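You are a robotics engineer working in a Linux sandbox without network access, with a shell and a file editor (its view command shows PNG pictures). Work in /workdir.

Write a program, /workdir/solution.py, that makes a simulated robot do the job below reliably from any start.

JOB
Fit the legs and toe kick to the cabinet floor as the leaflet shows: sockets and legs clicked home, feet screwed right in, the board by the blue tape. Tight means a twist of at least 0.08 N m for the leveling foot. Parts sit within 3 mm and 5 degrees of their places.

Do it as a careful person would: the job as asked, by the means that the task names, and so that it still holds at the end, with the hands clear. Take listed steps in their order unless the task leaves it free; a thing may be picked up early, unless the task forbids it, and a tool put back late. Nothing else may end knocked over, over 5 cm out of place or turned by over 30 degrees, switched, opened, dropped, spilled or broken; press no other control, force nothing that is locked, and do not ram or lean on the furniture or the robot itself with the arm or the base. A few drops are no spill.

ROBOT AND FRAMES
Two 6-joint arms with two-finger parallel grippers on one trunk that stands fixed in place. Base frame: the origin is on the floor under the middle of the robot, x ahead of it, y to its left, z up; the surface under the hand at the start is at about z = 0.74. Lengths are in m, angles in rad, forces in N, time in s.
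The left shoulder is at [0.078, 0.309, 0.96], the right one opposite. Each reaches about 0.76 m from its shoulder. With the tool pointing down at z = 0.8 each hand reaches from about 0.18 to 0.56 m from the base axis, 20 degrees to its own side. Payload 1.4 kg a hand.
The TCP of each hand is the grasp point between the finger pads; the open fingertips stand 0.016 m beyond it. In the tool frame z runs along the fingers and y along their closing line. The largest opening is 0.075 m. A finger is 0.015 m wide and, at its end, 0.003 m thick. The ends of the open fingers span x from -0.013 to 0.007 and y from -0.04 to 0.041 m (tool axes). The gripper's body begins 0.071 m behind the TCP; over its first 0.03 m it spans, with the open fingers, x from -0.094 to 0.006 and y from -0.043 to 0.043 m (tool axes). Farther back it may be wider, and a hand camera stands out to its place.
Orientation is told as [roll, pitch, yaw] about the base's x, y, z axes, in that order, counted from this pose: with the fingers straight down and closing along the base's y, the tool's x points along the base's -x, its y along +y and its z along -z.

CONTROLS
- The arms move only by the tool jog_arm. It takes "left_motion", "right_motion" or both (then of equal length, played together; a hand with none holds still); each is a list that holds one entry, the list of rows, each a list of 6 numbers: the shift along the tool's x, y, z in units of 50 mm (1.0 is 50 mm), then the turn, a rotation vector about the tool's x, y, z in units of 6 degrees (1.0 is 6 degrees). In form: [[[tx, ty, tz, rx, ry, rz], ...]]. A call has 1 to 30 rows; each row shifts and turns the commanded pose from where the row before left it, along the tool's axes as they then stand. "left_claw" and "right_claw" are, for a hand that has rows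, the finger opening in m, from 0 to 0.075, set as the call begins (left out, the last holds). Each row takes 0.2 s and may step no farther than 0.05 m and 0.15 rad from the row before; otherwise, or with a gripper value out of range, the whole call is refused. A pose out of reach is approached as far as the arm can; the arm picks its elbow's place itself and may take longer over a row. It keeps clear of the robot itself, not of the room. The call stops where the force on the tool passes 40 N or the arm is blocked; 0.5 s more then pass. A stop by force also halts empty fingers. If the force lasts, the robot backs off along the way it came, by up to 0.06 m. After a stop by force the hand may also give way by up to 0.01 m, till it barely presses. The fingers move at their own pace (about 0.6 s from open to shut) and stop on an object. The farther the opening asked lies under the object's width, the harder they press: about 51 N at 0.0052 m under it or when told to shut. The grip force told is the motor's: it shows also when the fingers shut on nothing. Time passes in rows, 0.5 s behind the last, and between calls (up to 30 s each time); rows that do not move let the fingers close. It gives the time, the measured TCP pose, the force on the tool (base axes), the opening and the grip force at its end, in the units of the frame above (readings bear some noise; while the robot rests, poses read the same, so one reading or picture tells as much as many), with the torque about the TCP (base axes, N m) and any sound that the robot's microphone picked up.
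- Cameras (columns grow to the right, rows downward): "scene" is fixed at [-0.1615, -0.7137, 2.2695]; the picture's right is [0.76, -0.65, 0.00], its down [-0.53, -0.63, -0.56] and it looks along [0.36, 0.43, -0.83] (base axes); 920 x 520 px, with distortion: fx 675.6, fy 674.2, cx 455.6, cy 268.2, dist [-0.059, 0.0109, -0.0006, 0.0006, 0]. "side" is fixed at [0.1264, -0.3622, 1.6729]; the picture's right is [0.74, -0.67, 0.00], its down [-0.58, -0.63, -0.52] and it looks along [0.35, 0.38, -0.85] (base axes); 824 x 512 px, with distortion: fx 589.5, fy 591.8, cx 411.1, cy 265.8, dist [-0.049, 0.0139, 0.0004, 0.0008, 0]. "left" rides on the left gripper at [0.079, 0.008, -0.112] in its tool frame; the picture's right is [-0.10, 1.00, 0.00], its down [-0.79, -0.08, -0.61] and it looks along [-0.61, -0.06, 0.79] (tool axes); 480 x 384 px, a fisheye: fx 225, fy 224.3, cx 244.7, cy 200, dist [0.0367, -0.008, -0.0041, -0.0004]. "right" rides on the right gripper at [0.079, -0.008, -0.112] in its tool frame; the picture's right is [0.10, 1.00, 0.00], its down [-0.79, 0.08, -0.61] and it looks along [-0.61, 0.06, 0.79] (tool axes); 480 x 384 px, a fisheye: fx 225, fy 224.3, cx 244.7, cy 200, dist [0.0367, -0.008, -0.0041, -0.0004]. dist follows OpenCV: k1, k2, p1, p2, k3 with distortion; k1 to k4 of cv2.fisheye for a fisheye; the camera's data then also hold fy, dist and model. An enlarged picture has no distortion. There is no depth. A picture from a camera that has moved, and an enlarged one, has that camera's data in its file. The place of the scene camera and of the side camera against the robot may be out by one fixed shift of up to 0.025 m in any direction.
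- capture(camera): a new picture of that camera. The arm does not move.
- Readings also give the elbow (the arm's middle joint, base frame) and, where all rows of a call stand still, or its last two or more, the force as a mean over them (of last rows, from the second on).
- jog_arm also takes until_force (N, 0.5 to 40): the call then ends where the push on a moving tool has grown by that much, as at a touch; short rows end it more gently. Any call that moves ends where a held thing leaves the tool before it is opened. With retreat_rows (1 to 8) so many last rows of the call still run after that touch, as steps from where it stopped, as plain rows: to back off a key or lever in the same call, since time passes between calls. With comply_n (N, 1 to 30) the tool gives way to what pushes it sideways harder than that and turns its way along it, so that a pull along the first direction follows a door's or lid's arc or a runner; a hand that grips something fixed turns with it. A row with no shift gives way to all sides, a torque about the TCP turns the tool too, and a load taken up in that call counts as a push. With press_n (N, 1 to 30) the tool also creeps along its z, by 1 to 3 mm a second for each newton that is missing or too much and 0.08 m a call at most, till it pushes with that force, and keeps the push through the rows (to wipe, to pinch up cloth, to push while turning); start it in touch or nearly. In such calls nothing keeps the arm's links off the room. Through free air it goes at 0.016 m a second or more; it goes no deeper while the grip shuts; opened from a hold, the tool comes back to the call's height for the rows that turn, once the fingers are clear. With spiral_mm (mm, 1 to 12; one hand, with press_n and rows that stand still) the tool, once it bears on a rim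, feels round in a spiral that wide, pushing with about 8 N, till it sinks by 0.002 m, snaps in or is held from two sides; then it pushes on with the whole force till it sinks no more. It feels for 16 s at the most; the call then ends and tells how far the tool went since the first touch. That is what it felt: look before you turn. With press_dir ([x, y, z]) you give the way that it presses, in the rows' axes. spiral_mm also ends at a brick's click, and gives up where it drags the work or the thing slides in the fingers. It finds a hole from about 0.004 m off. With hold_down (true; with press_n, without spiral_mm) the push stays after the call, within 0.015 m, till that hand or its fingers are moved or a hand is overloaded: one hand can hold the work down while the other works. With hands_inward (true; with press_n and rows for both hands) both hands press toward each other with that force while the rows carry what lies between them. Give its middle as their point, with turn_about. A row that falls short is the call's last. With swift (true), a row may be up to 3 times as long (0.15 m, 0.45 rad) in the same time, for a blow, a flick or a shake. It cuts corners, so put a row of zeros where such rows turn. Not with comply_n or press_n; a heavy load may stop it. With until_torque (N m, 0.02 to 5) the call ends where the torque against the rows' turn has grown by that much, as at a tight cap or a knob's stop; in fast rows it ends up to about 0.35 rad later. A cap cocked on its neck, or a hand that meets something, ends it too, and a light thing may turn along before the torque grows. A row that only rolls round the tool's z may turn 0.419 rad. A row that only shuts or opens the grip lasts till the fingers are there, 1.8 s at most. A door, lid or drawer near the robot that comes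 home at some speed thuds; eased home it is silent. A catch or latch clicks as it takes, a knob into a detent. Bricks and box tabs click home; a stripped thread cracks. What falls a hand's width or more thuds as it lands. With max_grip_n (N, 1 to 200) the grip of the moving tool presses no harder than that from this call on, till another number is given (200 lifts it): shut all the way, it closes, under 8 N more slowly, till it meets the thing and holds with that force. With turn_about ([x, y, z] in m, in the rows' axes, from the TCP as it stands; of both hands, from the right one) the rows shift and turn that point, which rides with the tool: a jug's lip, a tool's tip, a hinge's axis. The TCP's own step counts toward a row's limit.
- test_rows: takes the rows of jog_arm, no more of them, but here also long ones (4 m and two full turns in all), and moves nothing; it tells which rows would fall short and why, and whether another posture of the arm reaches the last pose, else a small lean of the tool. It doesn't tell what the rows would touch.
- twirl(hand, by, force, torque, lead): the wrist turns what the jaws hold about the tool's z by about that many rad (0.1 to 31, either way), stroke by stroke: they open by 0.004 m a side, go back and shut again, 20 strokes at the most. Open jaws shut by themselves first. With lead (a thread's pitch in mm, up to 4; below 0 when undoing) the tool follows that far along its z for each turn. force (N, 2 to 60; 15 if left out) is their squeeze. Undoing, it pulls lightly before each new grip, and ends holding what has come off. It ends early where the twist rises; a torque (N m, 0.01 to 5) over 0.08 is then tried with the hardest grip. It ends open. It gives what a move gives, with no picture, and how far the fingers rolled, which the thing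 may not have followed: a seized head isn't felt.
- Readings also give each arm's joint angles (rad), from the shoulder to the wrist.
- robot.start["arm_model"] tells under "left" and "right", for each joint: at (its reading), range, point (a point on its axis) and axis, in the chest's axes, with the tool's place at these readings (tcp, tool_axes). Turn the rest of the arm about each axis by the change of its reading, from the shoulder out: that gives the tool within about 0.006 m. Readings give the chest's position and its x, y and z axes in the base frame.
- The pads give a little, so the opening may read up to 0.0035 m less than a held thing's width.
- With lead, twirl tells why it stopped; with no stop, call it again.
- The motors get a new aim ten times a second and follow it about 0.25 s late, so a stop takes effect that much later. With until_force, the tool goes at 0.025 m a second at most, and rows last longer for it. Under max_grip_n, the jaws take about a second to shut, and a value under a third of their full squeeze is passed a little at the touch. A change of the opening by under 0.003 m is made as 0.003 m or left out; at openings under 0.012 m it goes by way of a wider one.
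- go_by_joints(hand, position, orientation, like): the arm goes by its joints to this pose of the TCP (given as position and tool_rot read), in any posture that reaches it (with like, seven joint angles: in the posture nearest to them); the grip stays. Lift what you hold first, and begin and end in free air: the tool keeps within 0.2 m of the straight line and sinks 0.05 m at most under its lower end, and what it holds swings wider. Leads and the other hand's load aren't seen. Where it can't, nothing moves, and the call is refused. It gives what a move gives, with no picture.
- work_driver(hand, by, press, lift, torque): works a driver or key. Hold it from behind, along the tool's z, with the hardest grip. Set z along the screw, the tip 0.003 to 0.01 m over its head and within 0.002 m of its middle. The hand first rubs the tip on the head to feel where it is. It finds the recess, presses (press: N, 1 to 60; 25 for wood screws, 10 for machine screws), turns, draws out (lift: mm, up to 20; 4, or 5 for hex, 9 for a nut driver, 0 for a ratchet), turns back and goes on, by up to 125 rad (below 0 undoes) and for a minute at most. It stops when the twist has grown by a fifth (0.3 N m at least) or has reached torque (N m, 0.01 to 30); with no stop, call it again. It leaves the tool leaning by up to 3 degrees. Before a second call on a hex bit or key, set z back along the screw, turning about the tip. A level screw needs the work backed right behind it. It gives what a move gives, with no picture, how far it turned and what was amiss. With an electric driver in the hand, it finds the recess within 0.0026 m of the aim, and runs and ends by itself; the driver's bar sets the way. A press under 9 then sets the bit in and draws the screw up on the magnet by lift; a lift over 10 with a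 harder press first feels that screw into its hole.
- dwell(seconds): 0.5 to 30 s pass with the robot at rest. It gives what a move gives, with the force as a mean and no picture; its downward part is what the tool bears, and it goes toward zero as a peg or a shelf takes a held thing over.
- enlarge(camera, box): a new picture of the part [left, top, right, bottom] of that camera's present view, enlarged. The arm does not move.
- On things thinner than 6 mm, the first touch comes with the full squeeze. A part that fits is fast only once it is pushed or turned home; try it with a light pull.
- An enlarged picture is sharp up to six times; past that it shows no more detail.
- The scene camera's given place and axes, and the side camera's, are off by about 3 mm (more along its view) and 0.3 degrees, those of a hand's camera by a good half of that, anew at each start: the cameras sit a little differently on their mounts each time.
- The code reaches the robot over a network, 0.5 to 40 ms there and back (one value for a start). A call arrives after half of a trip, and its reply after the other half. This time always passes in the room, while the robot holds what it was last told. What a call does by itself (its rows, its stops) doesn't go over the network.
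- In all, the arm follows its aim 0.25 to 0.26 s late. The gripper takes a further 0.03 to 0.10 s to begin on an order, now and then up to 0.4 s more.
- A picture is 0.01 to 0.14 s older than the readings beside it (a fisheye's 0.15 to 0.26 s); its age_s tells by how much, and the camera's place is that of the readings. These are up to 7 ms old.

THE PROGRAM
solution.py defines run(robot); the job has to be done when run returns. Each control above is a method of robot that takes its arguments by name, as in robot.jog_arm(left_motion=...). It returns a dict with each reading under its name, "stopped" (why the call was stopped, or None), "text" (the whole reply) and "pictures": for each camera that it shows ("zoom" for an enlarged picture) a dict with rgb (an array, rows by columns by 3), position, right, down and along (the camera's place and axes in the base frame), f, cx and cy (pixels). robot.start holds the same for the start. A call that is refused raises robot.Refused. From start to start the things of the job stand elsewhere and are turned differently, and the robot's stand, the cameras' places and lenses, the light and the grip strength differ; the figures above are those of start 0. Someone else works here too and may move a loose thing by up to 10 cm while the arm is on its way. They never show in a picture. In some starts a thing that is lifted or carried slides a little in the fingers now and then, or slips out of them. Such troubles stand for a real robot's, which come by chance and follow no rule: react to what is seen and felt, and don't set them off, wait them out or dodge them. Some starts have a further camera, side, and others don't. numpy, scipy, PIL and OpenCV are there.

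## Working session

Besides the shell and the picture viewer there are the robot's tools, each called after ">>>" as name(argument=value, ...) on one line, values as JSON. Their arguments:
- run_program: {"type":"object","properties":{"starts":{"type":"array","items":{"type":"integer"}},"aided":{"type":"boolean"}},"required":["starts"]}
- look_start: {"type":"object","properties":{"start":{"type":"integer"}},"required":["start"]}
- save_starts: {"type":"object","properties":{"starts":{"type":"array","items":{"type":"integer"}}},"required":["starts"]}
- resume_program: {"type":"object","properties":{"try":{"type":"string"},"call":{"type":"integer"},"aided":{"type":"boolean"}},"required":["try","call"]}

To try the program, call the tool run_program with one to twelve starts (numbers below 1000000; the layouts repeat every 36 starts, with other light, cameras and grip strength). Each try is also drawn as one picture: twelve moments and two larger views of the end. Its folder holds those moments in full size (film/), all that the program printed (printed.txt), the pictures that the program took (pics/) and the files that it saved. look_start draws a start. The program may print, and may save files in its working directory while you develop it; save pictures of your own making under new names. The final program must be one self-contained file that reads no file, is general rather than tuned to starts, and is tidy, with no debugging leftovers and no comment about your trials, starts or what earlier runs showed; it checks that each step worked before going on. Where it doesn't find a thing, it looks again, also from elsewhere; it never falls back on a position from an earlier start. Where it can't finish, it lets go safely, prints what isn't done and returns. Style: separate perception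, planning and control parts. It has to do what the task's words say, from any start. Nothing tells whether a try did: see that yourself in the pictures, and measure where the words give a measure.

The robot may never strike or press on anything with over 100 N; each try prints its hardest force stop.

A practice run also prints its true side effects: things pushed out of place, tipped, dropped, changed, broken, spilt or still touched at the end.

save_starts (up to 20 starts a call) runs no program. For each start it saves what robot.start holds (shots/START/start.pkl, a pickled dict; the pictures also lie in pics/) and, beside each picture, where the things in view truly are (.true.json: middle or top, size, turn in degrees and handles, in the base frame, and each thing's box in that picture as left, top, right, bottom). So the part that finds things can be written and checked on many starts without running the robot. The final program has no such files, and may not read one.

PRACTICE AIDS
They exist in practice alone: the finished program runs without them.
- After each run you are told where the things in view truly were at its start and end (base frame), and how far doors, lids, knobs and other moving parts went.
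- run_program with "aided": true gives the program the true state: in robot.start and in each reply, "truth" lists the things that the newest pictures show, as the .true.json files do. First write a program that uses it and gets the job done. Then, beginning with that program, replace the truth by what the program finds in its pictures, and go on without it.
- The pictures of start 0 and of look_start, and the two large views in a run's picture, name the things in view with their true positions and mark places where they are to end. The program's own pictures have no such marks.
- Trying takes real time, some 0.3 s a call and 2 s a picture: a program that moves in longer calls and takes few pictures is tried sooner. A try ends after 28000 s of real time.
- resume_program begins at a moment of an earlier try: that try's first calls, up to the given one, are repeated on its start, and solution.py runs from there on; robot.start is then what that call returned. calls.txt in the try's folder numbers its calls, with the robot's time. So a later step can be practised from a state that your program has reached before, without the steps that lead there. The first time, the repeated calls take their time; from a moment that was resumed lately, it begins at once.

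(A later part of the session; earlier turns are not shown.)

```bash
cd /workdir; cat src/e_job.py
```

```text
class Scout:
    """Moves the arms through free air and keeps the world model true with their cameras."""

    # Spots to look at, in the panel's frame, and the kinds of part that are laid out there.
    PART_SPOTS = [((-0.33, -0.04), (SOCKET, LEG)), ((-0.33, 0.18), (SOCKET, LEG)), ((0.35, -0.04), (FOOT, CLIP)), ((0.35, 0.18), (FOOT, CLIP))]
    # Looks that show an arm's errors: place along the panel, distance, and bearing, slant and roll in degrees.
    TRIAL_LOOKS = [(0.05, 0.42, 0, 30, 0), (0.1, 0.33, 35, 25, -35), (0.1, 0.33, -35, 25, 35), (0.12, 0.3, 0, 55, 0),
                   (0.1, 0.3, 20, 10, 70), (0.1, 0.3, -20, 10, -70), (0.14, 0.26, 0, 15, 0), (0.24, 0.3, 0, 35, 0)]

    def __init__(self, world, arms, planner):
        self.world, self.arms, self.planner = world, arms, planner

    def park(self, arm):
        if np.abs(arm.joints - PARKED).max() > 0.1:
            arm.travel(*self.planner.route(arm, PARKED, arm.width))

    def go(self, arm, joints, claw=None, alone=True, exact=True):
        """Bring an arm to these joint angles, or near them; the other one first gets out of the way."""
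        if self.world.panel:
            self.world.move_panel(level(self.world.panel.pose, PANEL_Z))
        for other in self.arms:
            if alone and other is not arm and not other.load:
                self.park(other)
        if not arm.travel(*self.planner.route(arm, joints, max(arm.width, claw or 0)), claw) and exact:
            raise Setback(f"the {arm.side} arm fell short of its goal")

    def look_at(self, point, distance, arms=None, alone=True, **wishes):
        """Bring the best placed free hand's camera to bear on a point; returns the arm and its view, or None twice."""
        choices = [(*self.planner.viewpoint(arm, point, distance, alone=alone, **wishes), arm) for arm in arms or self.arms if not arm.load]
        _, joints, arm = min(choices, key=lambda choice: choice[0])
        if joints is None:
            return None, None
        self.go(arm, joints, WIDEST, alone, exact=False)
        return arm, arm.view()

    def post_watcher(self, arm, point, distance, slant, hiders=()):
        """Have the other hand's camera look along the panel at a point where this arm works; returns that other arm."""
        watcher = next(other for other in self.arms if other is not arm)
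        outward = point - watcher.linkage.base
        along = self.world.panel.pose[:3, 0] * np.sign(self.world.panel.pose[:3, 0] @ (arm.linkage.base - watcher.linkage.base))
        hiders = [*hiders, *arm.body()] + [thing for thing in self.world.things() if thing.shape in (BOARD, LEAFLET, FOOT)]
        bearing = np.clip(wrap(np.arctan2(along[1], along[0]) - np.arctan2(outward[1], outward[0])), -60 * DEG, 60 * DEG)
        if not self.look_at(point, distance, [watcher], False, bearing=bearing, slant=slant, hiders=hiders)[1]:
            raise Setback(f"the {watcher.side} hand finds no place from which to watch")
        return watcher

    def on_panel(self, x, y, z=0.0):
        return apply(self.world.panel.pose, np.array([x, y, z]))

    # ---------------------------------------------------------------- the panel

    def find_panel(self):
        """Look over the table until the panel shows; returns the view and the sighting."""
        for slant, spot, arm in itertools.product((25, 40), [(0.42, 0.15), (0.42, -0.05), (0.42, 0.35)], self.arms):
            view = None if arm.load else self.look_at(np.r_[spot, PANEL_Z], 0.5, [arm], slant=slant * DEG)[1]
            if view:
                sightings = [locate(view, PANEL, guess, camera_doubt(view, place_of(guess), 15, 3) + doubt(8, 1.5))
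                             for guess in guess_panel(view)]
                best = max(sightings, key=lambda sighting: sighting.match * sighting.in_view)
                if best.good(0.6 if self.world.fitted else 0.7, 0.45):
                    return view, best
        raise Setback("the cabinet floor is not to be seen")

    def learn_arms(self):
        """Find the panel, and learn from looks at it where each hand truly is."""
        looks = [self.find_panel()]
        panel = self.world.panel = Thing(PANEL, calibrate(looks[0][1].pose, looks))
        self.guard_leaflet(panel.pose @ shift(0, 0.16, 0))
        for arm in sorted(self.arms, key=lambda arm: arm.linkage is not looks[0][0].linkage):
            side = np.sign(apply(inverse(panel.pose), arm.linkage.base)[0])
            for along, distance, *angles in self.TRIAL_LOOKS:
                wishes = dict(zip(("bearing", "slant", "roll"), np.array(angles) * DEG))
                view = self.look_at(self.on_panel(side * along, 0), distance, [arm], **wishes)[1]
                if view:
                    known = sum(seen.linkage is arm.linkage for seen, _ in looks)
                    unsure = camera_doubt(view, place_of(panel.pose), *((18, 4), (12, 2.5), (7, 1.5))[min(known, 2)])
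                    sighting = locate(view, PANEL, panel.pose, unsure)
                    if sighting.good(0.7, 0.3):
                        looks.append((view, sighting))
                        panel.pose = calibrate(panel.pose, looks)
            if sum(view.linkage is arm.linkage for view, _ in looks) < 3:
                raise Setback(f"the {arm.side} hand has too poor a view of the cabinet floor")

    def check_panel(self):
        """Look whether the panel has been moved, with the hands kept high."""
        with self.world.hands_over(0.12):
            arm, view = self.look_at(place_of(self.world.panel.pose), 0.42)
            if not view or not self.match_panel(arm, view):
                self.world.move_panel(self.find_panel()[1].pose)

    def in_the_way(self, arm, without=()):
        """The things that may hide something from an arm's camera."""
        for other in self.arms:
            if other.load:
                other.load.thing.pose = other.pose @ other.load.seat
        things = self.world.things() + [other.load.thing for other in self.arms if other.load]
        things += [part for other in self.arms if other is not arm for part in other.body()]
        return [thing for thing in things if thing not in without and thing.shape not in (PANEL, RACK, LEAFLET)]

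    def match_panel(self, arm, view):
        """Set the panel, with all that is fitted to it, where this view shows it; returns the sighting, or None."""
        guess, others = self.world.panel.pose, self.in_the_way(arm)
        for slide in (3, 14):
            unsure = camera_doubt(view, place_of(guess), 4, 0.8) + doubt((slide, slide, 0.1), (0.1, 0.1, slide / 4))
            sighting = locate(view, PANEL, guess, unsure, others)
            if sighting.good(0.62, 0.08):
                self.world.move_panel(sighting.pose)
                return sighting
        return None

    def sight_panel(self, arm, view):
        sighting = self.match_panel(arm, view)
        if not sighting:
            raise Setback("the cabinet floor is not where it was")
        return sighting

    # ---------------------------------------------------------------- the board and the leaflet

    def guard_leaflet(self, board_pose):
        """Keep the hands out of all the room behind the board in which the leaflet may stand."""
        self.world.fixtures = [thing for thing in self.world.fixtures if thing.shape is not LEAFLET] + [
            Thing(LEAFLET, level(board_pose, TABLE_Z) @ shift(x, 0.045, 0) @ LEAFLET_LEAN) for x in (-0.1, 0.1)]

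    def find_board(self):
        """Look for the board behind the panel, and else on it. It is measured against the panel."""
        self.world.loose = [thing for thing in self.world.loose if thing.shape is not BOARD]
        for distance, slant in ((0.42, 35), (0.5, 50), (0.35, 20)):
            arm, view = self.look_at(self.on_panel(0, 0.17), distance, slant=slant * DEG)
            if view and self.match_panel(arm, view):
                panel, others = self.world.panel.pose, self.in_the_way(arm)
                spots = itertools.product((0, -0.08, 0.08), (0.2, 0.16, 0.25, 0.3))
                guesses = [panel @ shift(x, y, TABLE_Z - PANEL_Z) for x, y in spots]
                for guess in guesses + [self.world.home(BOARD, None), panel] * bool(self.world.fitted):
                    sighting = locate(view, BOARD, guess, doubt((25, 18, 1), (0.7, 0.3, 5), panel), others)
                    if sighting.good(0.62, 0.25):
                        self.world.move_panel(level(panel, PANEL_Z))
                        self.world.loose.append(Thing(BOARD, self.world.panel.pose @ inverse(panel) @ sighting.pose))
                        return self.world.loose[-1]
        raise Setback("the board is not to be seen")

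    def find_leaflet(self, board):
        frame = level(board.pose, TABLE_Z)
        self.guard_leaflet(frame)
        view = self.look_at(apply(frame, np.array([0, 0.14, 0.15])), 0.55, slant=65 * DEG)[1]
        if view:
            unsure = doubt((18, 15, 2), (1.5, 0.4, 4), frame)
            best = max((locate(view, LEAFLET, frame @ shift(x, 0.06, 0) @ LEAFLET_LEAN, unsure, [board]) for x in np.arange(-0.16, 0.17, 0.04)),
                       key=lambda sighting: sighting.match * sighting.in_view ** 0.3)
            if best.good(0.55, 0.25):
                self.world.fixtures = [thing for thing in self.world.fixtures if thing.shape is not LEAFLET] + [Thing(LEAFLET, best.pose)]

    # ---------------------------------------------------------------- the small parts

    def survey(self):
        """Find everything that is laid out on the table."""
        self.world.loose = []
        self.find_leaflet(self.find_board())
        for spot, shapes in self.PART_SPOTS:
            self.look_over(self.on_panel(*spot), shapes)
        rack = find_rack(self.world.panel, self.world.at_hand(SOCKET))
        if rack is not None:
            self.world.fixtures += [Thing(RACK, rack), Thing(RACK, rack @ shift(RACK_SPAN, 0, 0))]
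        self.find_missing()
        self.world.ground = TABLE_Z

    def missing(self):
        held = [arm.load.thing.shape for arm in self.arms if arm.load]
        return [shape for shape in (SOCKET, LEG, FOOT, CLIP) if self.world.missing(shape) > held.count(shape)]

    def find_missing(self, rounds=2):
        """Look for parts that are not accounted for: where one was last seen, then everywhere, and again from other sides."""
        near, self.world.last_seen = self.world.last_seen, None
        spots = [self.on_panel(x, y) for (x, y), _ in self.PART_SPOTS] + [self.on_panel(x, y) for x in (-0.12, 0.12) for y in (-0.04, 0.18)]
        if near is not None:
            spots = [np.r_[near[:2], PANEL_Z]] + sorted(spots, key=lambda spot: np.linalg.norm(spot - near))
        with self.world.hands_over(0.08):
            for attempt, spot in itertools.product(range(rounds), spots):
                if self.missing():
                    bearing, slant = self.planner.random.uniform((-50, -10), (50, 45)) if attempt else (0, 22)
                    self.look_over(spot, self.missing(), bearing=bearing * DEG, slant=slant * DEG)

    def look_into(self, shape, hole):
        """See whether a part that was lost over its place stands in it."""
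        home, near = self.world.home(shape, hole), self.world.last_seen
        if not self.world.missing(shape) or near is not None and np.linalg.norm((near - place_of(home))[:2]) > 60 * MM:
            return
        arm, view = self.look_at(apply(home, shape.middle), 0.3, slant=45 * DEG)
        if view:
            self.sight_panel(arm, view)
            guess, others = self.world.home(shape, hole) @ shift(0, 0, 6 * MM), self.in_the_way(arm)
            zoom = arm.view(apply(guess, shape.middle), shape.radius + 30 * MM)
            sighting = locate(zoom, shape, guess, doubt((1.5, 1.5, 5), (3, 3, 12)), others)
            if sighting.good(0.7, 0.25) and has_colour(zoom, shape, sighting.pose, others):
                self.world.loose.append(Thing(shape, sighting.pose))

    def look_over(self, spot, shapes, **wishes):
        """Enlarge each blot of the right colour round a spot, and note the parts that are found."""
        arm, view = self.look_at(spot, 0.36, **wishes)
        for group in ((SOCKET, LEG), (FOOT,), (CLIP,)) if view else ():
            tried = []
            while len(tried) < 12 and set(group) & set(shapes) & set(self.missing()):
                others = self.in_the_way(arm)
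                known = others + [thing for thing in self.world.fixtures if thing.shape is LEAFLET and CLIP not in group]
                seeds = [seed for seed in blobs(view, group[0], spot, 0.25, known)
                         if self.on_table(seed) and all(np.linalg.norm(seed - old) > 18 * MM for old in tried)]
                if not seeds:
                    break
                tried.append(seeds[0])
                support = self.world.support(seeds[0])
                seed = view.on_plane(view.project(seeds[0]), support + 22 * MM)
                zoom = arm.view(seed, 0.085)
                thing = identify(zoom, group, seed, support, others)
                if thing and thing.shape in self.missing() and all(np.linalg.norm(thing.middle - other.middle) > 25 * MM for other in others):
                    self.world.loose.append(thing)
                    if not thing.ends_known:
                        tell_ends(zoom, thing, others)

    def on_table(self, point):
        x, y, _ = apply(inverse(self.world.panel.pose), point)
        return -0.56 < x < 0.62 and -0.26 < y < 0.44

    def sight(self, arm, thing, again=False):
        """Measure a loose thing anew, with less doubt if that is done again. If it is gone, strike it off."""
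        shape, others, millimetres = thing.shape, self.in_the_way(arm, [thing]), 2.0 if again else 4.0
        view = arm.view(thing.middle, shape.radius + 25 * MM)
        unsure = camera_doubt(view, thing.middle, millimetres, 0.6) + doubt((millimetres, millimetres, 0.5), (0.6, 0.6, millimetres))
        sighting = locate(view, shape, thing.pose, unsure, others)
        if sighting.match < 0.7 and (not again or sighting.match < 0.5):
            other = identify(view, [shape], thing.middle, self.world.support(thing.middle), others, sighting.match + 0.15)
            if other:
                thing.pose, thing.ends_known = other.pose, other.ends_known
                raise Setback(f"a {shape.name} lies otherwise than it seemed")
        strayed = np.linalg.norm(apply(sighting.pose, shape.middle) - thing.middle) > 12 * MM
        if not sighting.good(0.65 if strayed else 0.5, 0.1) or strayed and not has_colour(view, shape, sighting.pose, others):
            self.world.lose(thing)
            raise Setback(f"a {shape.name} is not where it was")
        thing.pose = sighting.pose
        if not thing.ends_known:
            tell_ends(view, thing, others)

    def learn_ends(self, leg):
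        """Look along a leg until it shows which of its ends is open."""
        axis = leg.pose[:3, 2]
        for aside, slant in itertools.product((0, 25, -25), (50, 35, 65)):
            if not leg.ends_known:
                arm = min(self.arms, key=lambda arm: np.linalg.norm(leg.middle - arm.linkage.base))
                bearing = wrap(2 * (np.arctan2(axis[1], axis[0]) - np.arctan2(*(leg.middle - arm.linkage.base)[1::-1]))) / 2
                if self.look_at(leg.middle, 0.26, [arm], bearing=bearing + aside * DEG, slant=slant * DEG)[1]:
                    self.sight(arm, leg)

    # ---------------------------------------------------------------- the work in hand

    def sight_load(self, arm, margin, view=None):
        """Measure how the held part sits between the fingers; returns whether the view shows it.

        It keeps its seat unless another one fits the picture better by the margin.
        """
        load, shape = arm.load, arm.load.thing.shape
        others, guess = self.in_the_way(arm, [load.thing]), arm.pose @ load.seat
        view = view or arm.view(load.thing.middle, shape.radius + 15 * MM)

        def unsure(slide):
            spin = doubt(0.1, (0.1, 0.1, 4 * slide), guess)
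            return doubt((2.5 * slide, min(1.5, 3 * slide), 2.5 * slide), (slide, 4 * slide, slide), arm.pose) + spin

        best = refine(view, shape, guess, guess, unsure(0.12 if margin else 0.6), others)
        if margin:
            best.pose = guess
        for slide, lead in ((1, margin + 0.04), (3.5, max(margin, 0.25))):
            if best.match + best.detail + lead < 1.95:
                other = locate(view, shape, guess, unsure(slide), others)
                if other.match + other.detail > max(best.match + best.detail + lead, 1.25):
                    best = other
        if best.good(0.55, 0.08):
            load.seat, load.thing.pose = inverse(arm.pose) @ best.pose, best.pose
        return best.good(0.55, 0.08)

    def sight_fitted(self, arm, view, thing, lean=1.0, rise=0.3, spin=0.1):
        """Measure a fitted part, which may lean about its hole, stand high or be turned by so many degrees and millimetres."""
        unsure = pivot_doubt((thing.middle - place_of(self.world.panel.pose)) * UP, (1, 1, rise), (lean, lean, spin)) + doubt(0.5, 0.05)
        sighting = locate(view, thing.shape, thing.pose, unsure, self.in_the_way(arm, [thing]))
        if sighting.good(0.5, 0.05):
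            thing.pose = sighting.pose
        return sighting.good(0.5, 0.05)

    def gauge(self, arm, hole, lean):
        """Measure the held part and what is to take it, which may lean by so many degrees; returns the part's home."""
        shape = arm.load.thing.shape
        panel = self.sight_panel(arm, arm.view())
        home = self.world.home(shape, hole)
        top, bottom = apply(arm.load.thing.pose, 2 * shape.middle[2] * UP), apply(home, (DEPTH[shape] - 20 * MM) * UP)
        zoom = arm.view((top + bottom) / 2, np.linalg.norm(top - bottom) / 2 + 35 * MM)
        self.sight_load(arm, 0.4, zoom)
        if shape is SOCKET:
            closer = refine(zoom, PANEL, panel.pose, panel.pose, panel.covariance, self.in_the_way(arm))
            if closer.good(0.6, 0):
                self.world.move_panel(closer.pose)
            return self.world.home(shape, hole)
        receiver = self.world.fitted[RECEIVER[shape], hole]
        receiver.pose = self.world.home(receiver.shape, hole)
        self.sight_fitted(arm, zoom, receiver, lean)
        home = home @ turn("z", CLIP_LEAD)
        return spun_like(receiver.pose @ shift(0, 0, HOME_HEIGHT[shape] - HOME_HEIGHT[receiver.shape]), home)

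    def height_of_fitted(self, arm, shape, hole, rise=3.0):
        """Measure a part in its place; returns how far it stands over its home, or None if it is not seen there."""
        thing = self.world.fitted[shape, hole]
        self.sight_panel(arm, arm.view())
        before = thing.pose
        if not self.sight_fitted(arm, arm.view(thing.middle, shape.radius + 25 * MM), thing, 1.2, rise, 3.0):
            return None
        if shape.round:
            thing.pose = spun_like(thing.pose, before)
        return apply(inverse(self.world.home(shape, hole)), thing.middle)[2] - shape.middle[2]

    def check_clicked(self):
        """After a pop, look which of the parts that were clicked in has come out."""
        for arm in self.arms:
            arm.pops = 0
        for hole in HOLES:
            shape = next((shape for shape in (LEG, SOCKET) if (shape, hole) in self.world.fitted), None)
            arm = shape and (FOOT, hole) not in self.world.fitted and self.look_at(self.world.fitted[shape, hole].middle, 0.3, slant=45 * DEG)[0]
            if arm:
                height = self.height_of_fitted(arm, shape, hole)
                if height is None or height > 2.5 * MM:
                    self.world.unfit(shape, hole)

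    def clip_turn(self, watcher, hole):
        """The clockwise angle that takes a fitted clip to its home; None if its channel is hidden."""
        self.sight_panel(watcher, watcher.view())
        clip, home = self.world.fitted[CLIP, hole], self.world.home(CLIP, hole)
        zoom = watcher.view(apply(home, CLIP.middle), 75 * MM)
        pose = find_channel(zoom, home, self.in_the_way(watcher, [clip]))
        if pose is None:
            return None
        clip.pose = pose
        self.sight_fitted(watcher, zoom, clip, lean=0.3, spin=4)
        return yaw_of(inverse(home) @ clip.pose)

    def gauge_board(self, board, eyes, millimetres=5.0):
        """Measure the board against the panel with these arms' cameras; returns whether it was made out.

        The pose that the last of them sees is noted.
        """
        unsure, seen = doubt(np.array([1.6, 0.8, 1]) * millimetres, (2, 2.5, 1), self.world.panel.pose), False
        local = inverse(self.world.panel.pose) @ board.pose
        for eye in eyes:
            view = eye.view() if eye.load else eye.view(self.on_panel(0, 0.06, 0.03), 0.27)
            self.sight_panel(eye, view)
            sighting = locate(view, BOARD, self.world.panel.pose @ local, unsure, self.in_the_way(eye, [board]))
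            if sighting.good(0.5, 0.05):
                local, unsure, seen = inverse(self.world.panel.pose) @ sighting.pose, sighting.covariance + doubt(0.4, 0.1), True
        board.pose = self.world.panel.pose @ local
        return seen

    def gauge_held_board(self, arm, watcher):
        """Measure the held board with the other hand's camera and then with the holding hand's own; returns its home."""
        load = arm.load
        self.sight_panel(arm, arm.view())
        load.thing.pose = arm.pose @ load.seat
        if not self.gauge_board(load.thing, [watcher, arm]):
            raise Setback("the board in the hand can't be made out")
        load.seat = inverse(arm.pose) @ load.thing.pose
        return self.world.home(BOARD, None)
```

```bash
cd /workdir; cat src/a_base.py
```

```text
"""Fit four sockets, two clips, four legs, four feet and the toe kick board to a cabinet floor.

The file has five parts: geometry and models, perception, planning, control, and the job itself.
Lengths are in metres and angles in radians; a pose is a 4 x 4 matrix in the base frame.
"""
import itertools
from contextlib import contextmanager, suppress
from dataclasses import dataclass

import cv2
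import numpy as np
from scipy.ndimage import gaussian_filter1d
from scipy.optimize import least_squares
from scipy.spatial.transform import Rotation

# ======================================================================================
# Geometry and models
# ======================================================================================

MM = 0.001
DEG = np.pi / 180
UP = np.array([0.0, 0.0, 1.0])
TABLE_Z = 0.74
PANEL_Z = 0.758


class Setback(Exception):
    """A step did not work out; it may be tried again."""


def unit(vectors):
    return vectors / (np.linalg.norm(vectors, axis=-1, keepdims=True) + 1e-12)


def wrap(angle):
    return (angle + np.pi) % (2 * np.pi) - np.pi


def shift(x=0.0, y=0.0, z=0.0):
    """Translation, or a stack of them."""
    offset = np.stack(np.broadcast_arrays(x, y, z), -1)
    poses = np.tile(np.eye(4), offset.shape[:-1] + (1, 1))
    poses[..., :3, 3] = offset
    return poses


def turn(axis, angle):
    """Rotation about the axis 'x', 'y' or 'z', or a stack of them."""
    i, j = {"x": (1, 2), "y": (2, 0), "z": (0, 1)}[axis]
    poses = np.tile(np.eye(4), np.shape(angle) + (1, 1))
    poses[..., i, i] = poses[..., j, j] = np.cos(angle)
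    poses[..., j, i] = np.sin(angle)
    poses[..., i, j] = -np.sin(angle)
    return poses


FINGERS_DOWN = turn("y", np.pi)
inverse = np.linalg.inv


def apply(pose, points):
    return points @ np.swapaxes(pose[..., :3, :3], -1, -2) + (pose[:3, 3] if pose.ndim == 2 else pose[..., None, :3, 3])


def place_of(pose):
    return pose[..., :3, 3]


def yaw_of(pose):
    return np.arctan2(pose[1, 0], pose[0, 0])


def rotation_vector(matrix):
    return Rotation.from_matrix(matrix[..., :3, :3]).as_rotvec()


def moved(pose, twist, pivot=None):
    """The pose turned by twist[3:] about the pivot (its own origin if none) and shifted by twist[:3]."""
    pivot = place_of(pose) if pivot is None else pivot
    motion = np.eye(4)
    motion[:3, :3] = Rotation.from_rotvec(twist[3:]).as_matrix()
    motion[:3, 3] = pivot + twist[:3] - motion[:3, :3] @ pivot
    return motion @ pose


def twist_between(start, end):
    """The twist for which moved(start, twist) is end."""
    return np.concatenate([place_of(end) - place_of(start), rotation_vector(end @ inverse(start))], -1)


def between(start, end, length, angle):
    """Evenly spaced poses after the start and up to the end, no farther apart than the length and the angle."""
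    twist = twist_between(start, end)
    count = 1 + int(max(np.linalg.norm(twist[:3]) / length, np.linalg.norm(twist[3:]) / angle))
    return [moved(start, twist * (k + 1) / count) for k in range(count)]


def turn_between(start, end):
    """The shortest rotation vector that takes one direction to another."""
    axis = np.cross(start, end)
    return unit(axis) * np.arctan2(np.linalg.norm(axis), start @ end)


def lean_of(pose, other=np.eye(4)):
    """The angle between the z axes of two poses."""
    return np.arccos(np.clip(pose[:3, 2] @ other[:3, 2], -1, 1))


def level(pose, height):
    """The upright pose with the same place and heading, at the given height."""
    return shift(pose[0, 3], pose[1, 3], height) @ turn("z", yaw_of(pose))


class Solid:
    """A box, or the upright cylinder that fits into it; given in millimetres."""

    def __init__(self, x, y, z, round_=False):
        low, high = np.array([x, y, z], float).T * MM
        self.middle, self.half, self.round = (low + high) / 2, (high - low) / 2, round_

    def distance(self, points):
        """Signed distance of points from the surface."""
        over = np.abs(points - self.middle)
        if self.round:
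            over = [np.hypot(over[..., 0], over[..., 1]) - self.half[0], over[..., 2] - self.half[2]]
        else:
            over = [over[..., i] - self.half[i] for i in range(3)]
        return np.sqrt(sum(np.maximum(o, 0) ** 2 for o in over)) + np.minimum(np.maximum.reduce(over), 0)

    def entry(self, eye, rays, shrink):
        """Multiple of each ray at which it enters the solid; infinite where it misses."""
        eye, half = eye - self.middle, self.half - shrink
        rays = np.where(np.abs(rays) < 1e-9, 1e-9, rays)
        near, far = (-np.sign(rays) * half - eye) / rays, (np.sign(rays) * half - eye) / rays
        if self.round:
            square, along = (rays[:, :2] ** 2).sum(1), rays[:, :2] @ eye[:2]
            root = along ** 2 - square * (eye[:2] @ eye[:2] - half[0] ** 2)
            reach = np.sign(root) * np.sqrt(np.abs(root))
            near[:, 0], far[:, 0] = (-along - reach) / square, (-along + reach) / square
        near, far = near.max(1), far.min(1)
        return np.where((near < far) & (far > 0), near, np.inf)

    def corners(self):
        if self.round:
            ring = circle(self.half[0] / MM, 0, 24)[:, :3]
            return np.vstack([ring - self.half * UP, ring + self.half * UP]) + self.middle
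        return self.middle + self.half * np.array(list(itertools.product((-1, 1), repeat=3)))

    def edges(self, spacing):
        """Points along the sharp edges, each with its tangent."""
        if self.round:
            radius = self.half[0] / MM
            return np.vstack([circle(radius, (self.middle[2] + side * self.half[2]) / MM, int(6.3 * radius / spacing))
                              for side in (-1, 1)])
        return np.vstack([line(a / MM, b / MM, spacing) for a, b in itertools.combinations(self.corners(), 2)
                          if np.count_nonzero(a - b) == 1 and np.linalg.norm(a - b) > 8 * MM])


def cylinder(radius, bottom, top):
    return Solid((-radius, radius), (-radius, radius), (bottom, top), round_=True)


def circle(radius, height, count, middle=(0, 0)):
    """Rows of point and tangent, anticlockwise round a level circle given in millimetres."""
    angle = (np.arange(count) + 0.5) * 2 * np.pi / count
    cos, sin = np.cos(angle), np.sin(angle)
    points = np.c_[middle[0] + radius * cos, middle[1] + radius * sin, np.full(count, height)]
    return np.c_[points * MM, -sin, cos, np.zeros(count)]


def line(start, end, spacing):
    """Rows of point and tangent along a straight edge given in millimetres."""
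    start, span = np.array(start, float), np.subtract(end, start)
    count = max(2, int(np.linalg.norm(span) / spacing))
    points = start + (np.arange(count)[:, None] + 0.5) / count * span
    return np.c_[points * MM, np.tile(unit(span), (count, 1))]


def rectangle(x, y, spacing):
    corners = [(x[0], y[0], 0), (x[1], y[0], 0), (x[1], y[1], 0), (x[0], y[1], 0)]
    return np.vstack([line(corners[i - 1], corners[i], spacing) for i in range(4)])


def reverse(edges):
    return edges * [1, 1, 1, -1, -1, -1]


class Shape:
    """A kind of thing: its solids, the edges that a camera sees on it and how it may come to rest.

    Each tint weighs the logarithms of red, green and blue so that the thing stands out from some
    background. A flat shape is seen by its marks alone, which have the thing on their left.
    Besides upright, it may rest in the attitudes that a tilt and a spin before it give, in degrees.
    """

    def __init__(self, name, solids, tints=(0, 0, 0), marks=(), spacing=3.0, flat=False, rests=()):
        self.name, self.solids, self.flat = name, solids, flat
        self.tints, self.spacing = np.array(tints, np.float32, ndmin=2), spacing
        self.rests = [turn("y", tilt * DEG) @ turn("z", spin * DEG) for tilt, spin in [(0, 0), *rests]]
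        self.edges = np.vstack(list(marks) + ([] if flat else [solid.edges(spacing) for solid in solids]))
        self.corners = np.vstack([solid.corners() for solid in solids])
        self.middle = (self.corners.min(0) + self.corners.max(0)) / 2
        self.radius = np.linalg.norm(self.corners - self.middle, axis=1).max()
        self.round = all(solid.round for solid in solids)
        if solids[0].round:
            self.middle = self.middle * UP

    def distance(self, points):
        return np.minimum.reduce([solid.distance(points) for solid in self.solids])

    def entry(self, eye, rays, shrink=0.0):
        return np.minimum.reduce([solid.entry(eye, rays, shrink) for solid in self.solids])

    def contrast(self, change):
        """How well a change of the colours' logarithms suits a step from the background onto this shape."""
        return (change @ self.tints.T).max(-1)

    def resting(self, spot, support, rest, yaw=0.0):
        """The pose in which it rests in that attitude on a level support, with its middle over the spot."""
        pose = turn("z", yaw) @ rest
        return shift(*(spot[:2] - apply(pose, self.middle)[:2]), support - apply(pose, self.corners)[:, 2].min()) @ pose


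# Holes in the panel's frame: x along its length, y toward the blue tape, z up from its top face.
HOLES = {"left tape-side": (-155, 78), "right tape-side": (155, 78), "left plain": (-155, -78), "right plain": (155, -78)}
CLIP_HOLES = [name for name, (_, y) in HOLES.items() if y > 0]
DARK = [(-0.4, -0.4, -0.4), (-1.2, -0.3, 0.7)]

PANEL = Shape("cabinet floor", [Solid((-205, 205), (-135, 135), (-18, 0))], (0.6, 0, 1.4), flat=True, marks=[
    rectangle((-205, 205), (-135, 135), 5), reverse(rectangle((-100, 100), (75, 97), 5)),
    *[reverse(circle(7.2, 0, 14, hole)) for hole in HOLES.values()]])
SOCKET = Shape("socket", [cylinder(21, 18, 42.8), cylinder(27, 13.8, 18), cylinder(7, 0.7, 13.8)], DARK,
               [circle(16.4, 42.4, 30)], rests=[(32, 0), (103, 0), (180, 0)])
LEG = Shape("leg", [cylinder(16, 0.8, 79.2)], DARK, [circle(11.3, 79.2, 24)], rests=[(90, 0)])  # its upper end is the open one
LEG_FLIPPED = shift(0, 0, 80 * MM) @ turn("x", np.pi)
FOOT = Shape("foot", [cylinder(25.3, 25, 37.8), cylinder(10.9, 0.8, 25)], [(-3, 0, 3), (-3, -1.5, 3)],
             [circle(15.7, 38, 30)], rests=[(60, 0), (180, 0)])
CLIP = Shape("clip", [cylinder(25.5, 0, 18)] + [Solid((-12, 12), y, (0, top)) for y, top in [
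    ((27.2, 48.5), 4), ((27.2, 31.2), 24), ((44.5, 48.5), 24), ((27.2, 28), 30.2), ((47.7, 48.5), 30.2)]],
    (4, -4, 0), [circle(21.5, 18, 40)], rests=[(90, -17), (90, -163), (167, 90), (90, -90)])
CLIP_RING, CLIP_CHANNEL = Shape("ring", CLIP.solids[:1], CLIP.tints), Shape("channel", CLIP.solids[1:], CLIP.tints)
BOARD = Shape("board", [Solid((-205, 205), (-6, 6), (0, 88))], (1, -2.6, 0), spacing=6)
LEAFLET = Shape("leaflet", [Solid((-215, 215), (-25, 305), (-110, 6))], (0.6, 0, 1.4), [rectangle((-210, 210), (0, 297), 6)], 6, flat=True)
LEAFLET_LEAN = shift(0, 0, 18 * MM) @ turn("x", 61 * DEG)
RACK = Shape("rack", [Solid((-19, 19), (-175, 175), (0, 15))], spacing=99)
ROBOT_BEAM = Shape("robot", [Solid((-100, 155), (-420, 420), (770, 865)), Solid((-100, 40), (-60, 60), (770, 1600))], spacing=999)

# Height of each part's origin over the panel when it is home, and how deep it goes into what takes it.
HOME_HEIGHT = {SOCKET: -13 * MM, CLIP: 5 * MM, LEG: 5 * MM, FOOT: 61 * MM, BOARD: 9 * MM}
DEPTH = {SOCKET: 13 * MM, CLIP: 25 * MM, LEG: 25 * MM, FOOT: 24 * MM, BOARD: 27 * MM}
PLACES = {SOCKET: list(HOLES), CLIP: CLIP_HOLES, LEG: list(HOLES), FOOT: list(HOLES), BOARD: [None]}  # in the leaflet's order
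CLICKING = (SOCKET, LEG)
RECEIVER = {CLIP: SOCKET, LEG: SOCKET, FOOT: LEG}
TIPS = {BOARD: np.array([(-0.155, 0, 0), (0.155, 0, 0)])}  # the points that go in first, where that is not the origin
RACK_SPAN = 536 * MM  # between the two strips in which sockets and feet are laid out
CHANNEL = 37.8 * MM  # from the middle of a clip's ring to the middle of its channel
CLIP_LEAD = 3 * DEG  # a clip is set this far anticlockwise of its home, since tightening the foot takes it along
THREAD_LENGTH, THREAD_PITCH = 9 * MM, 3 * MM
FOOT_WIDTH, FOOT_GRIP = 50.5 * MM, 31.5 * MM  # of the rim by which a foot is turned, and its height on the foot


@dataclass(eq=False)
class Thing:
    shape: Shape
    pose: np.ndarray
    ends_known: bool = True  # false for a leg that may lie the other way round

    @property
    def middle(self):
        return apply(self.pose, self.shape.middle)

    def sunk_into(self, home):
        """Whether it stands in that home, if not all the way down."""
        x, y, z = place_of(inverse(home) @ self.pose)
        return np.hypot(x, y) < 6 * MM and z < DEPTH[self.shape] - 3 * MM and lean_of(self.pose, home) < 7 * DEG


class World:
    """What the robot believes to be where."""

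    def __init__(self):
        self.panel = None
        self.loose = []
        self.fitted = {}  # (shape, hole) -> Thing; the board has no hole
        self.last_seen = None  # where a part that has gone astray was last seen
        self.turned = dict.fromkeys(HOLES, 0.0)  # how far each foot has been turned
        self.tight = set()  # the holes whose feet are tight
        self.screwed = set()  # those at which, besides, any clip stands right
        self.fixtures = [Thing(ROBOT_BEAM, np.eye(4))]
        self.ground = TABLE_Z + 0.09  # the hands stay over this height until the table has been looked over

    def things(self, without=()):
        every = self.fixtures + self.loose + list(self.fitted.values()) + ([self.panel] if self.panel else [])
        return [thing for thing in every if thing not in without]

    @contextmanager
    def hands_over(self, height):
        """Keep the hands that far over the table, on which things may stand unknown."""
        ground, self.ground = self.ground, max(self.ground, TABLE_Z + height)
        try:
            yield
        finally:
            self.ground = ground

    def lose(self, thing):
        """Strike a thing off, to be looked for again."""
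        self.loose = [other for other in self.loose if other is not thing]
        self.last_seen = thing.middle

    def unfit(self, shape, hole):
        """Note that a part is not home, though it should still be at its place."""
        self.loose.append(self.fitted.pop((shape, hole)))

    def at_hand(self, shape):
        return [thing for thing in self.loose if thing.shape is shape]

    def missing(self, shape):
        """How many parts of a shape are not accounted for."""
        return len(PLACES[shape]) - sum(thing.shape is shape for thing in self.things())

    def home(self, shape, hole):
        """The pose in which a part is to end."""
        x, y = np.array(HOLES[hole]) * MM if hole else (0.0, HOLES[CLIP_HOLES[0]][1] * MM + CHANNEL)
        return self.panel.pose @ shift(x, y, HOME_HEIGHT[shape])

    def move_panel(self, pose):
        for thing in self.fitted.values():
            thing.pose = pose @ inverse(self.panel.pose) @ thing.pose
        self.panel.pose = pose

    def support(self, spot):
        """Height of the surface under a spot."""
        local = apply(inverse(level(self.panel.pose, PANEL_Z)), np.r_[spot[:2], PANEL_Z])
        return PANEL_Z if PANEL.distance(local) < 1e-6 else TABLE_Z


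# The hand in its tool frame, in millimetres: a finger's outline as x, z and thickness, and the body.
FINGER = np.array([(-6, 16, 3), (7, 16, 3), (7, -10, 8), (-28, -10, 8), (-50, -35, 19), (7, -50, 26), (-70, -47, 26),
                   (-95, -55, 26), (-95, -72, 26), (7, -72, 26)]) * MM
HAND_BODY = Solid((-95, 9), (-50, 50), (-125, -66))
FINGER_BALLS = np.array([(-4.5, 14.5, 1.5), (5.5, 14.5, 1.5), (4.5, 5, 2.5), (-12, 5, 2.5), (3.5, -7, 3.5), (-21, -7, 3.5),
                         (1, -20, 6), (-14, -20, 6), (-29, -20, 6), (-3, -36, 10), (-21, -36, 10), (-38, -36, 10),
                         (-5, -55, 12), (-27, -55, 12), (-50, -55, 12), (-70, -58, 11), (-87, -62, 8)]) * MM
BODY_BALLS = np.array([(x, y, -78, 14) for x in (-6, -31, -56, -81) for y in (-31, 0, 31)] + [
    (-44, 0, -110, 34), (-44, 0, -140, 34), (-44, 0, -170, 42), (-84, 0, -101, 16), (10, 0, -126, 12), (35, 0, -126, 12),
    (60, 0, -126, 12), (88, 4, -123, 16), (88, -4, -123, 16)]) * MM
HAND = Shape("hand", [HAND_BODY, Solid((-40, 9), (-18, 18), (-66, 16)), Solid((-85, 105), (-30, 30), (-170, -100))], spacing=99)
LINK = Shape("link", [Solid((-42, 42), (-42, 42), (-42, 42))], spacing=99)
WIDEST = 0.075
FINGERTIP = np.array([0, 0, 16]) * MM


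def hand_balls(opening):
    """Rows of x, y, z and radius that fill out the hand."""
    x, z, radius = FINGER_BALLS.T
    return np.vstack([np.c_[x, side * (opening / 2 + radius), z, radius] for side in (-1, 1)] + [BODY_BALLS])


class Linkage:
    """An arm's geometry, and how its true joints and camera differ from those that are read."""

    SHOULDER_Z, SHOULDER_OUT, UPPER, LOWER, BEND, WRIST = 0.96, 0.02, 0.264, 0.25224, 0.24017, 0.0741
    TOOL = np.array([0.0439, 0.0, 0.1663])
    LOW = np.array([-2.583, -1.536, BEND + 0.12, -1.536, 0.035, -2.059])
    HIGH = np.array([3.019, 2.059, 2.97, 1.536, 3.107, 2.059])
    FOLD = np.array([0, -0.49, 1, -0.51, 0, 0])  # bends the elbow so that the hand draws straight in
    # Radians by which each joint gives under a newton metre: in its motor, and in its link, where no reading shows it.
    MOTOR_GIVE = 1 / np.array([400, 350, 350, 13, 13, 13])
    MOST_GIVE = 0.33  # the robot takes a wrist that gives more than this for blocked
    LINK_GIVE = np.array([1, 1, 1, 0, 0, 0]) / 1000
    # Expected size of the errors: joint zeros, sag of two joints, a shift of the whole, the camera's mount.
    ERROR_SIZE = np.r_[np.array([0.7, 0.8, 0.8, 4, 3, 3.5, 0.6, 0.6]) * DEG, np.array([25, 15, 12, 1.7, 1.7, 1.7]) * MM, [0.17 * DEG] * 3]
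    USUAL = np.array([0.3, 0.6, 1.75, 0.8, np.pi / 2, 0.3])  # in such a posture they nearly cancel at the fingers

    def __init__(self, side):
        self.sense = {"left": -1, "right": 1}[side]
        self.base = np.array([0.06, -0.3 * self.sense, self.SHOULDER_Z])
        self.errors = np.zeros(len(self.ERROR_SIZE))

    def joint_places(self, joints):
        """Elbow, wrist, and the joint that carries the hand."""
        yaw, upper, elbow, wrist = np.moveaxis(joints, -1, 0)[:4]
        slope = np.stack([upper, upper + elbow - self.BEND, upper + elbow + wrist], -1)
        lengths = np.array([self.UPPER, self.LOWER, self.WRIST])
        out, up = self.SHOULDER_OUT + np.cumsum(lengths * np.sin(slope), -1), np.cumsum(lengths * np.cos(slope), -1)
        yaw = self.sense * yaw[..., None]
        return self.base + np.stack([out * np.cos(yaw), out * np.sin(yaw), up], -1)

    def forward(self, joints):
        yaw, upper, elbow, wrist, swing, roll = np.moveaxis(joints, -1, 0)
        pose = (turn("z", self.sense * yaw) @ turn("y", upper + elbow + wrist - np.pi)
                @ turn("x", self.sense * (np.pi / 2 - swing)) @ turn("z", -self.sense * roll) @ FINGERS_DOWN)
        pose[..., :3, 3] = self.joint_places(joints)[..., 2, :] + pose[..., :3, :3] @ self.TOOL
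        return pose

    def backward(self, pose):
        """Joint angles for a tool pose; past its reach the elbow's angle goes below its range."""
        centre = place_of(pose) - pose[..., :3, :3] @ self.TOOL - self.base
        yaw = np.arctan2(centre[..., 1], centre[..., 0])
        local = turn("z", -yaw) @ pose @ FINGERS_DOWN
        slope = np.arctan2(local[..., 0, 2], local[..., 2, 2]) + np.pi
        out = np.hypot(centre[..., 0], centre[..., 1]) - self.SHOULDER_OUT - self.WRIST * np.sin(slope)
        up = centre[..., 2] - self.WRIST * np.cos(slope)
        cosine = (out ** 2 + up ** 2 - self.UPPER ** 2 - self.LOWER ** 2) / (2 * self.UPPER * self.LOWER)
        bend = np.arccos(np.clip(cosine, -1, 1)) - np.maximum(cosine - 1, 0)
        upper = np.arctan2(out, up) - np.arctan2(self.LOWER * np.sin(bend), self.UPPER + self.LOWER * np.cos(bend))
        swing = np.pi / 2 + self.sense * np.arcsin(np.clip(local[..., 1, 2], -1, 1))
        roll = -self.sense * np.arctan2(local[..., 1, 0], local[..., 1, 1])
        return np.stack([self.sense * yaw, upper, bend + self.BEND, slope - upper - bend - self.BEND, swing, roll], -1)

    def jacobian(self, joints):
        """Columns of the tool's twist for a unit turn of each joint."""
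        return twist_between(self.forward(joints), self.forward(joints + 1e-5 * np.eye(6))).T / 1e-5

    def within_reach(self, pose):
        """The pose, or else the nearest one that the joints' ranges allow."""
        joints = self.backward(pose)
        if self.slack(joints) > 0:
            return pose
        low = self.low(joints)
        fit = least_squares(lambda angles: twist_between(self.forward(angles), pose) * [1, 1, 1, 0.2, 0.2, 0.2],
                            np.clip(joints, low + 0.01, self.HIGH - 0.01), bounds=(low, self.HIGH), max_nfev=20)
        return self.forward(fit.x)

    def torques(self, joints, push, point):
        """The joints' torques with which the hand pushes so at a point of its tool frame."""
        poses = self.true_pose(joints[..., None, :] + 1e-5 * np.eye(7, 6))
        places = place_of(poses) + np.einsum("...jab,...b->...ja", poses[..., :3, :3], point)
        return (places[..., :6, :] - places[..., 6:, :]) @ push / 1e-5

    def room(self, joints, senses):
        """How far each joint's aim may lead in that sense."""
        return np.minimum(np.where(senses > 0, self.HIGH - joints, joints - self.LOW) - 0.01, self.MOST_GIVE)

    def joint_error(self, joints):
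        error = np.zeros(joints.shape) + self.errors[:6]
        forearm = np.sin(joints[..., 1] + joints[..., 2] - self.BEND)
        error[..., 1] += self.errors[6] * (np.sin(joints[..., 1]) + 0.6 * forearm)
        error[..., 2] += self.errors[7] * forearm
        return error

    def straightest(self, joints):
        """The elbow's bend at which the arm reaches farthest: the greater its errors that way, the sooner it falls short."""
        outward = unit(self.joint_places(joints)[..., 1, :] - self.base)
        return np.sqrt(np.abs(outward @ self.errors[8:11]) / 0.135)[..., None]

    def true_pose(self, joints):
        """Where the tool is when the joints read so."""
        bend = joints[..., 2:3] - self.BEND
        fold = np.sqrt(bend ** 2 + self.straightest(joints) ** 4 / (bend ** 2 + 0.05)) - np.abs(bend)
        return shift(*self.errors[8:11]) @ self.forward(joints + self.joint_error(joints) + fold * self.FOLD)

    def read_joints(self, pose):
        """What the joints read when the tool is truly there."""
        joints = self.backward(shift(*-self.errors[8:11]) @ pose)
        joints = joints - self.joint_error(joints)
        folded = joints[..., 2:3] - self.BEND
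        half = (np.maximum(folded, 0) ** 2 + 0.05) / 2
        bend = np.sqrt(np.maximum(half + np.sqrt(np.maximum(half ** 2 - self.straightest(joints) ** 4, 0)) - 0.05, 0))
        return joints + np.minimum(bend - folded, 0) * self.FOLD

    def camera_pose(self, joints, mount):
        return self.true_pose(joints) @ moved(mount, self.errors[11:])

    def low(self, joints):
        """The lower ends of the joints' useful ranges near that posture."""
        return np.maximum(self.LOW, np.where(self.FOLD == 1, self.BEND + self.straightest(joints), -np.inf))

    def slack(self, joints):
        """How far the nearest joint is from the end of its range."""
        return np.minimum(joints - self.low(joints), self.HIGH - joints).min(-1)
```

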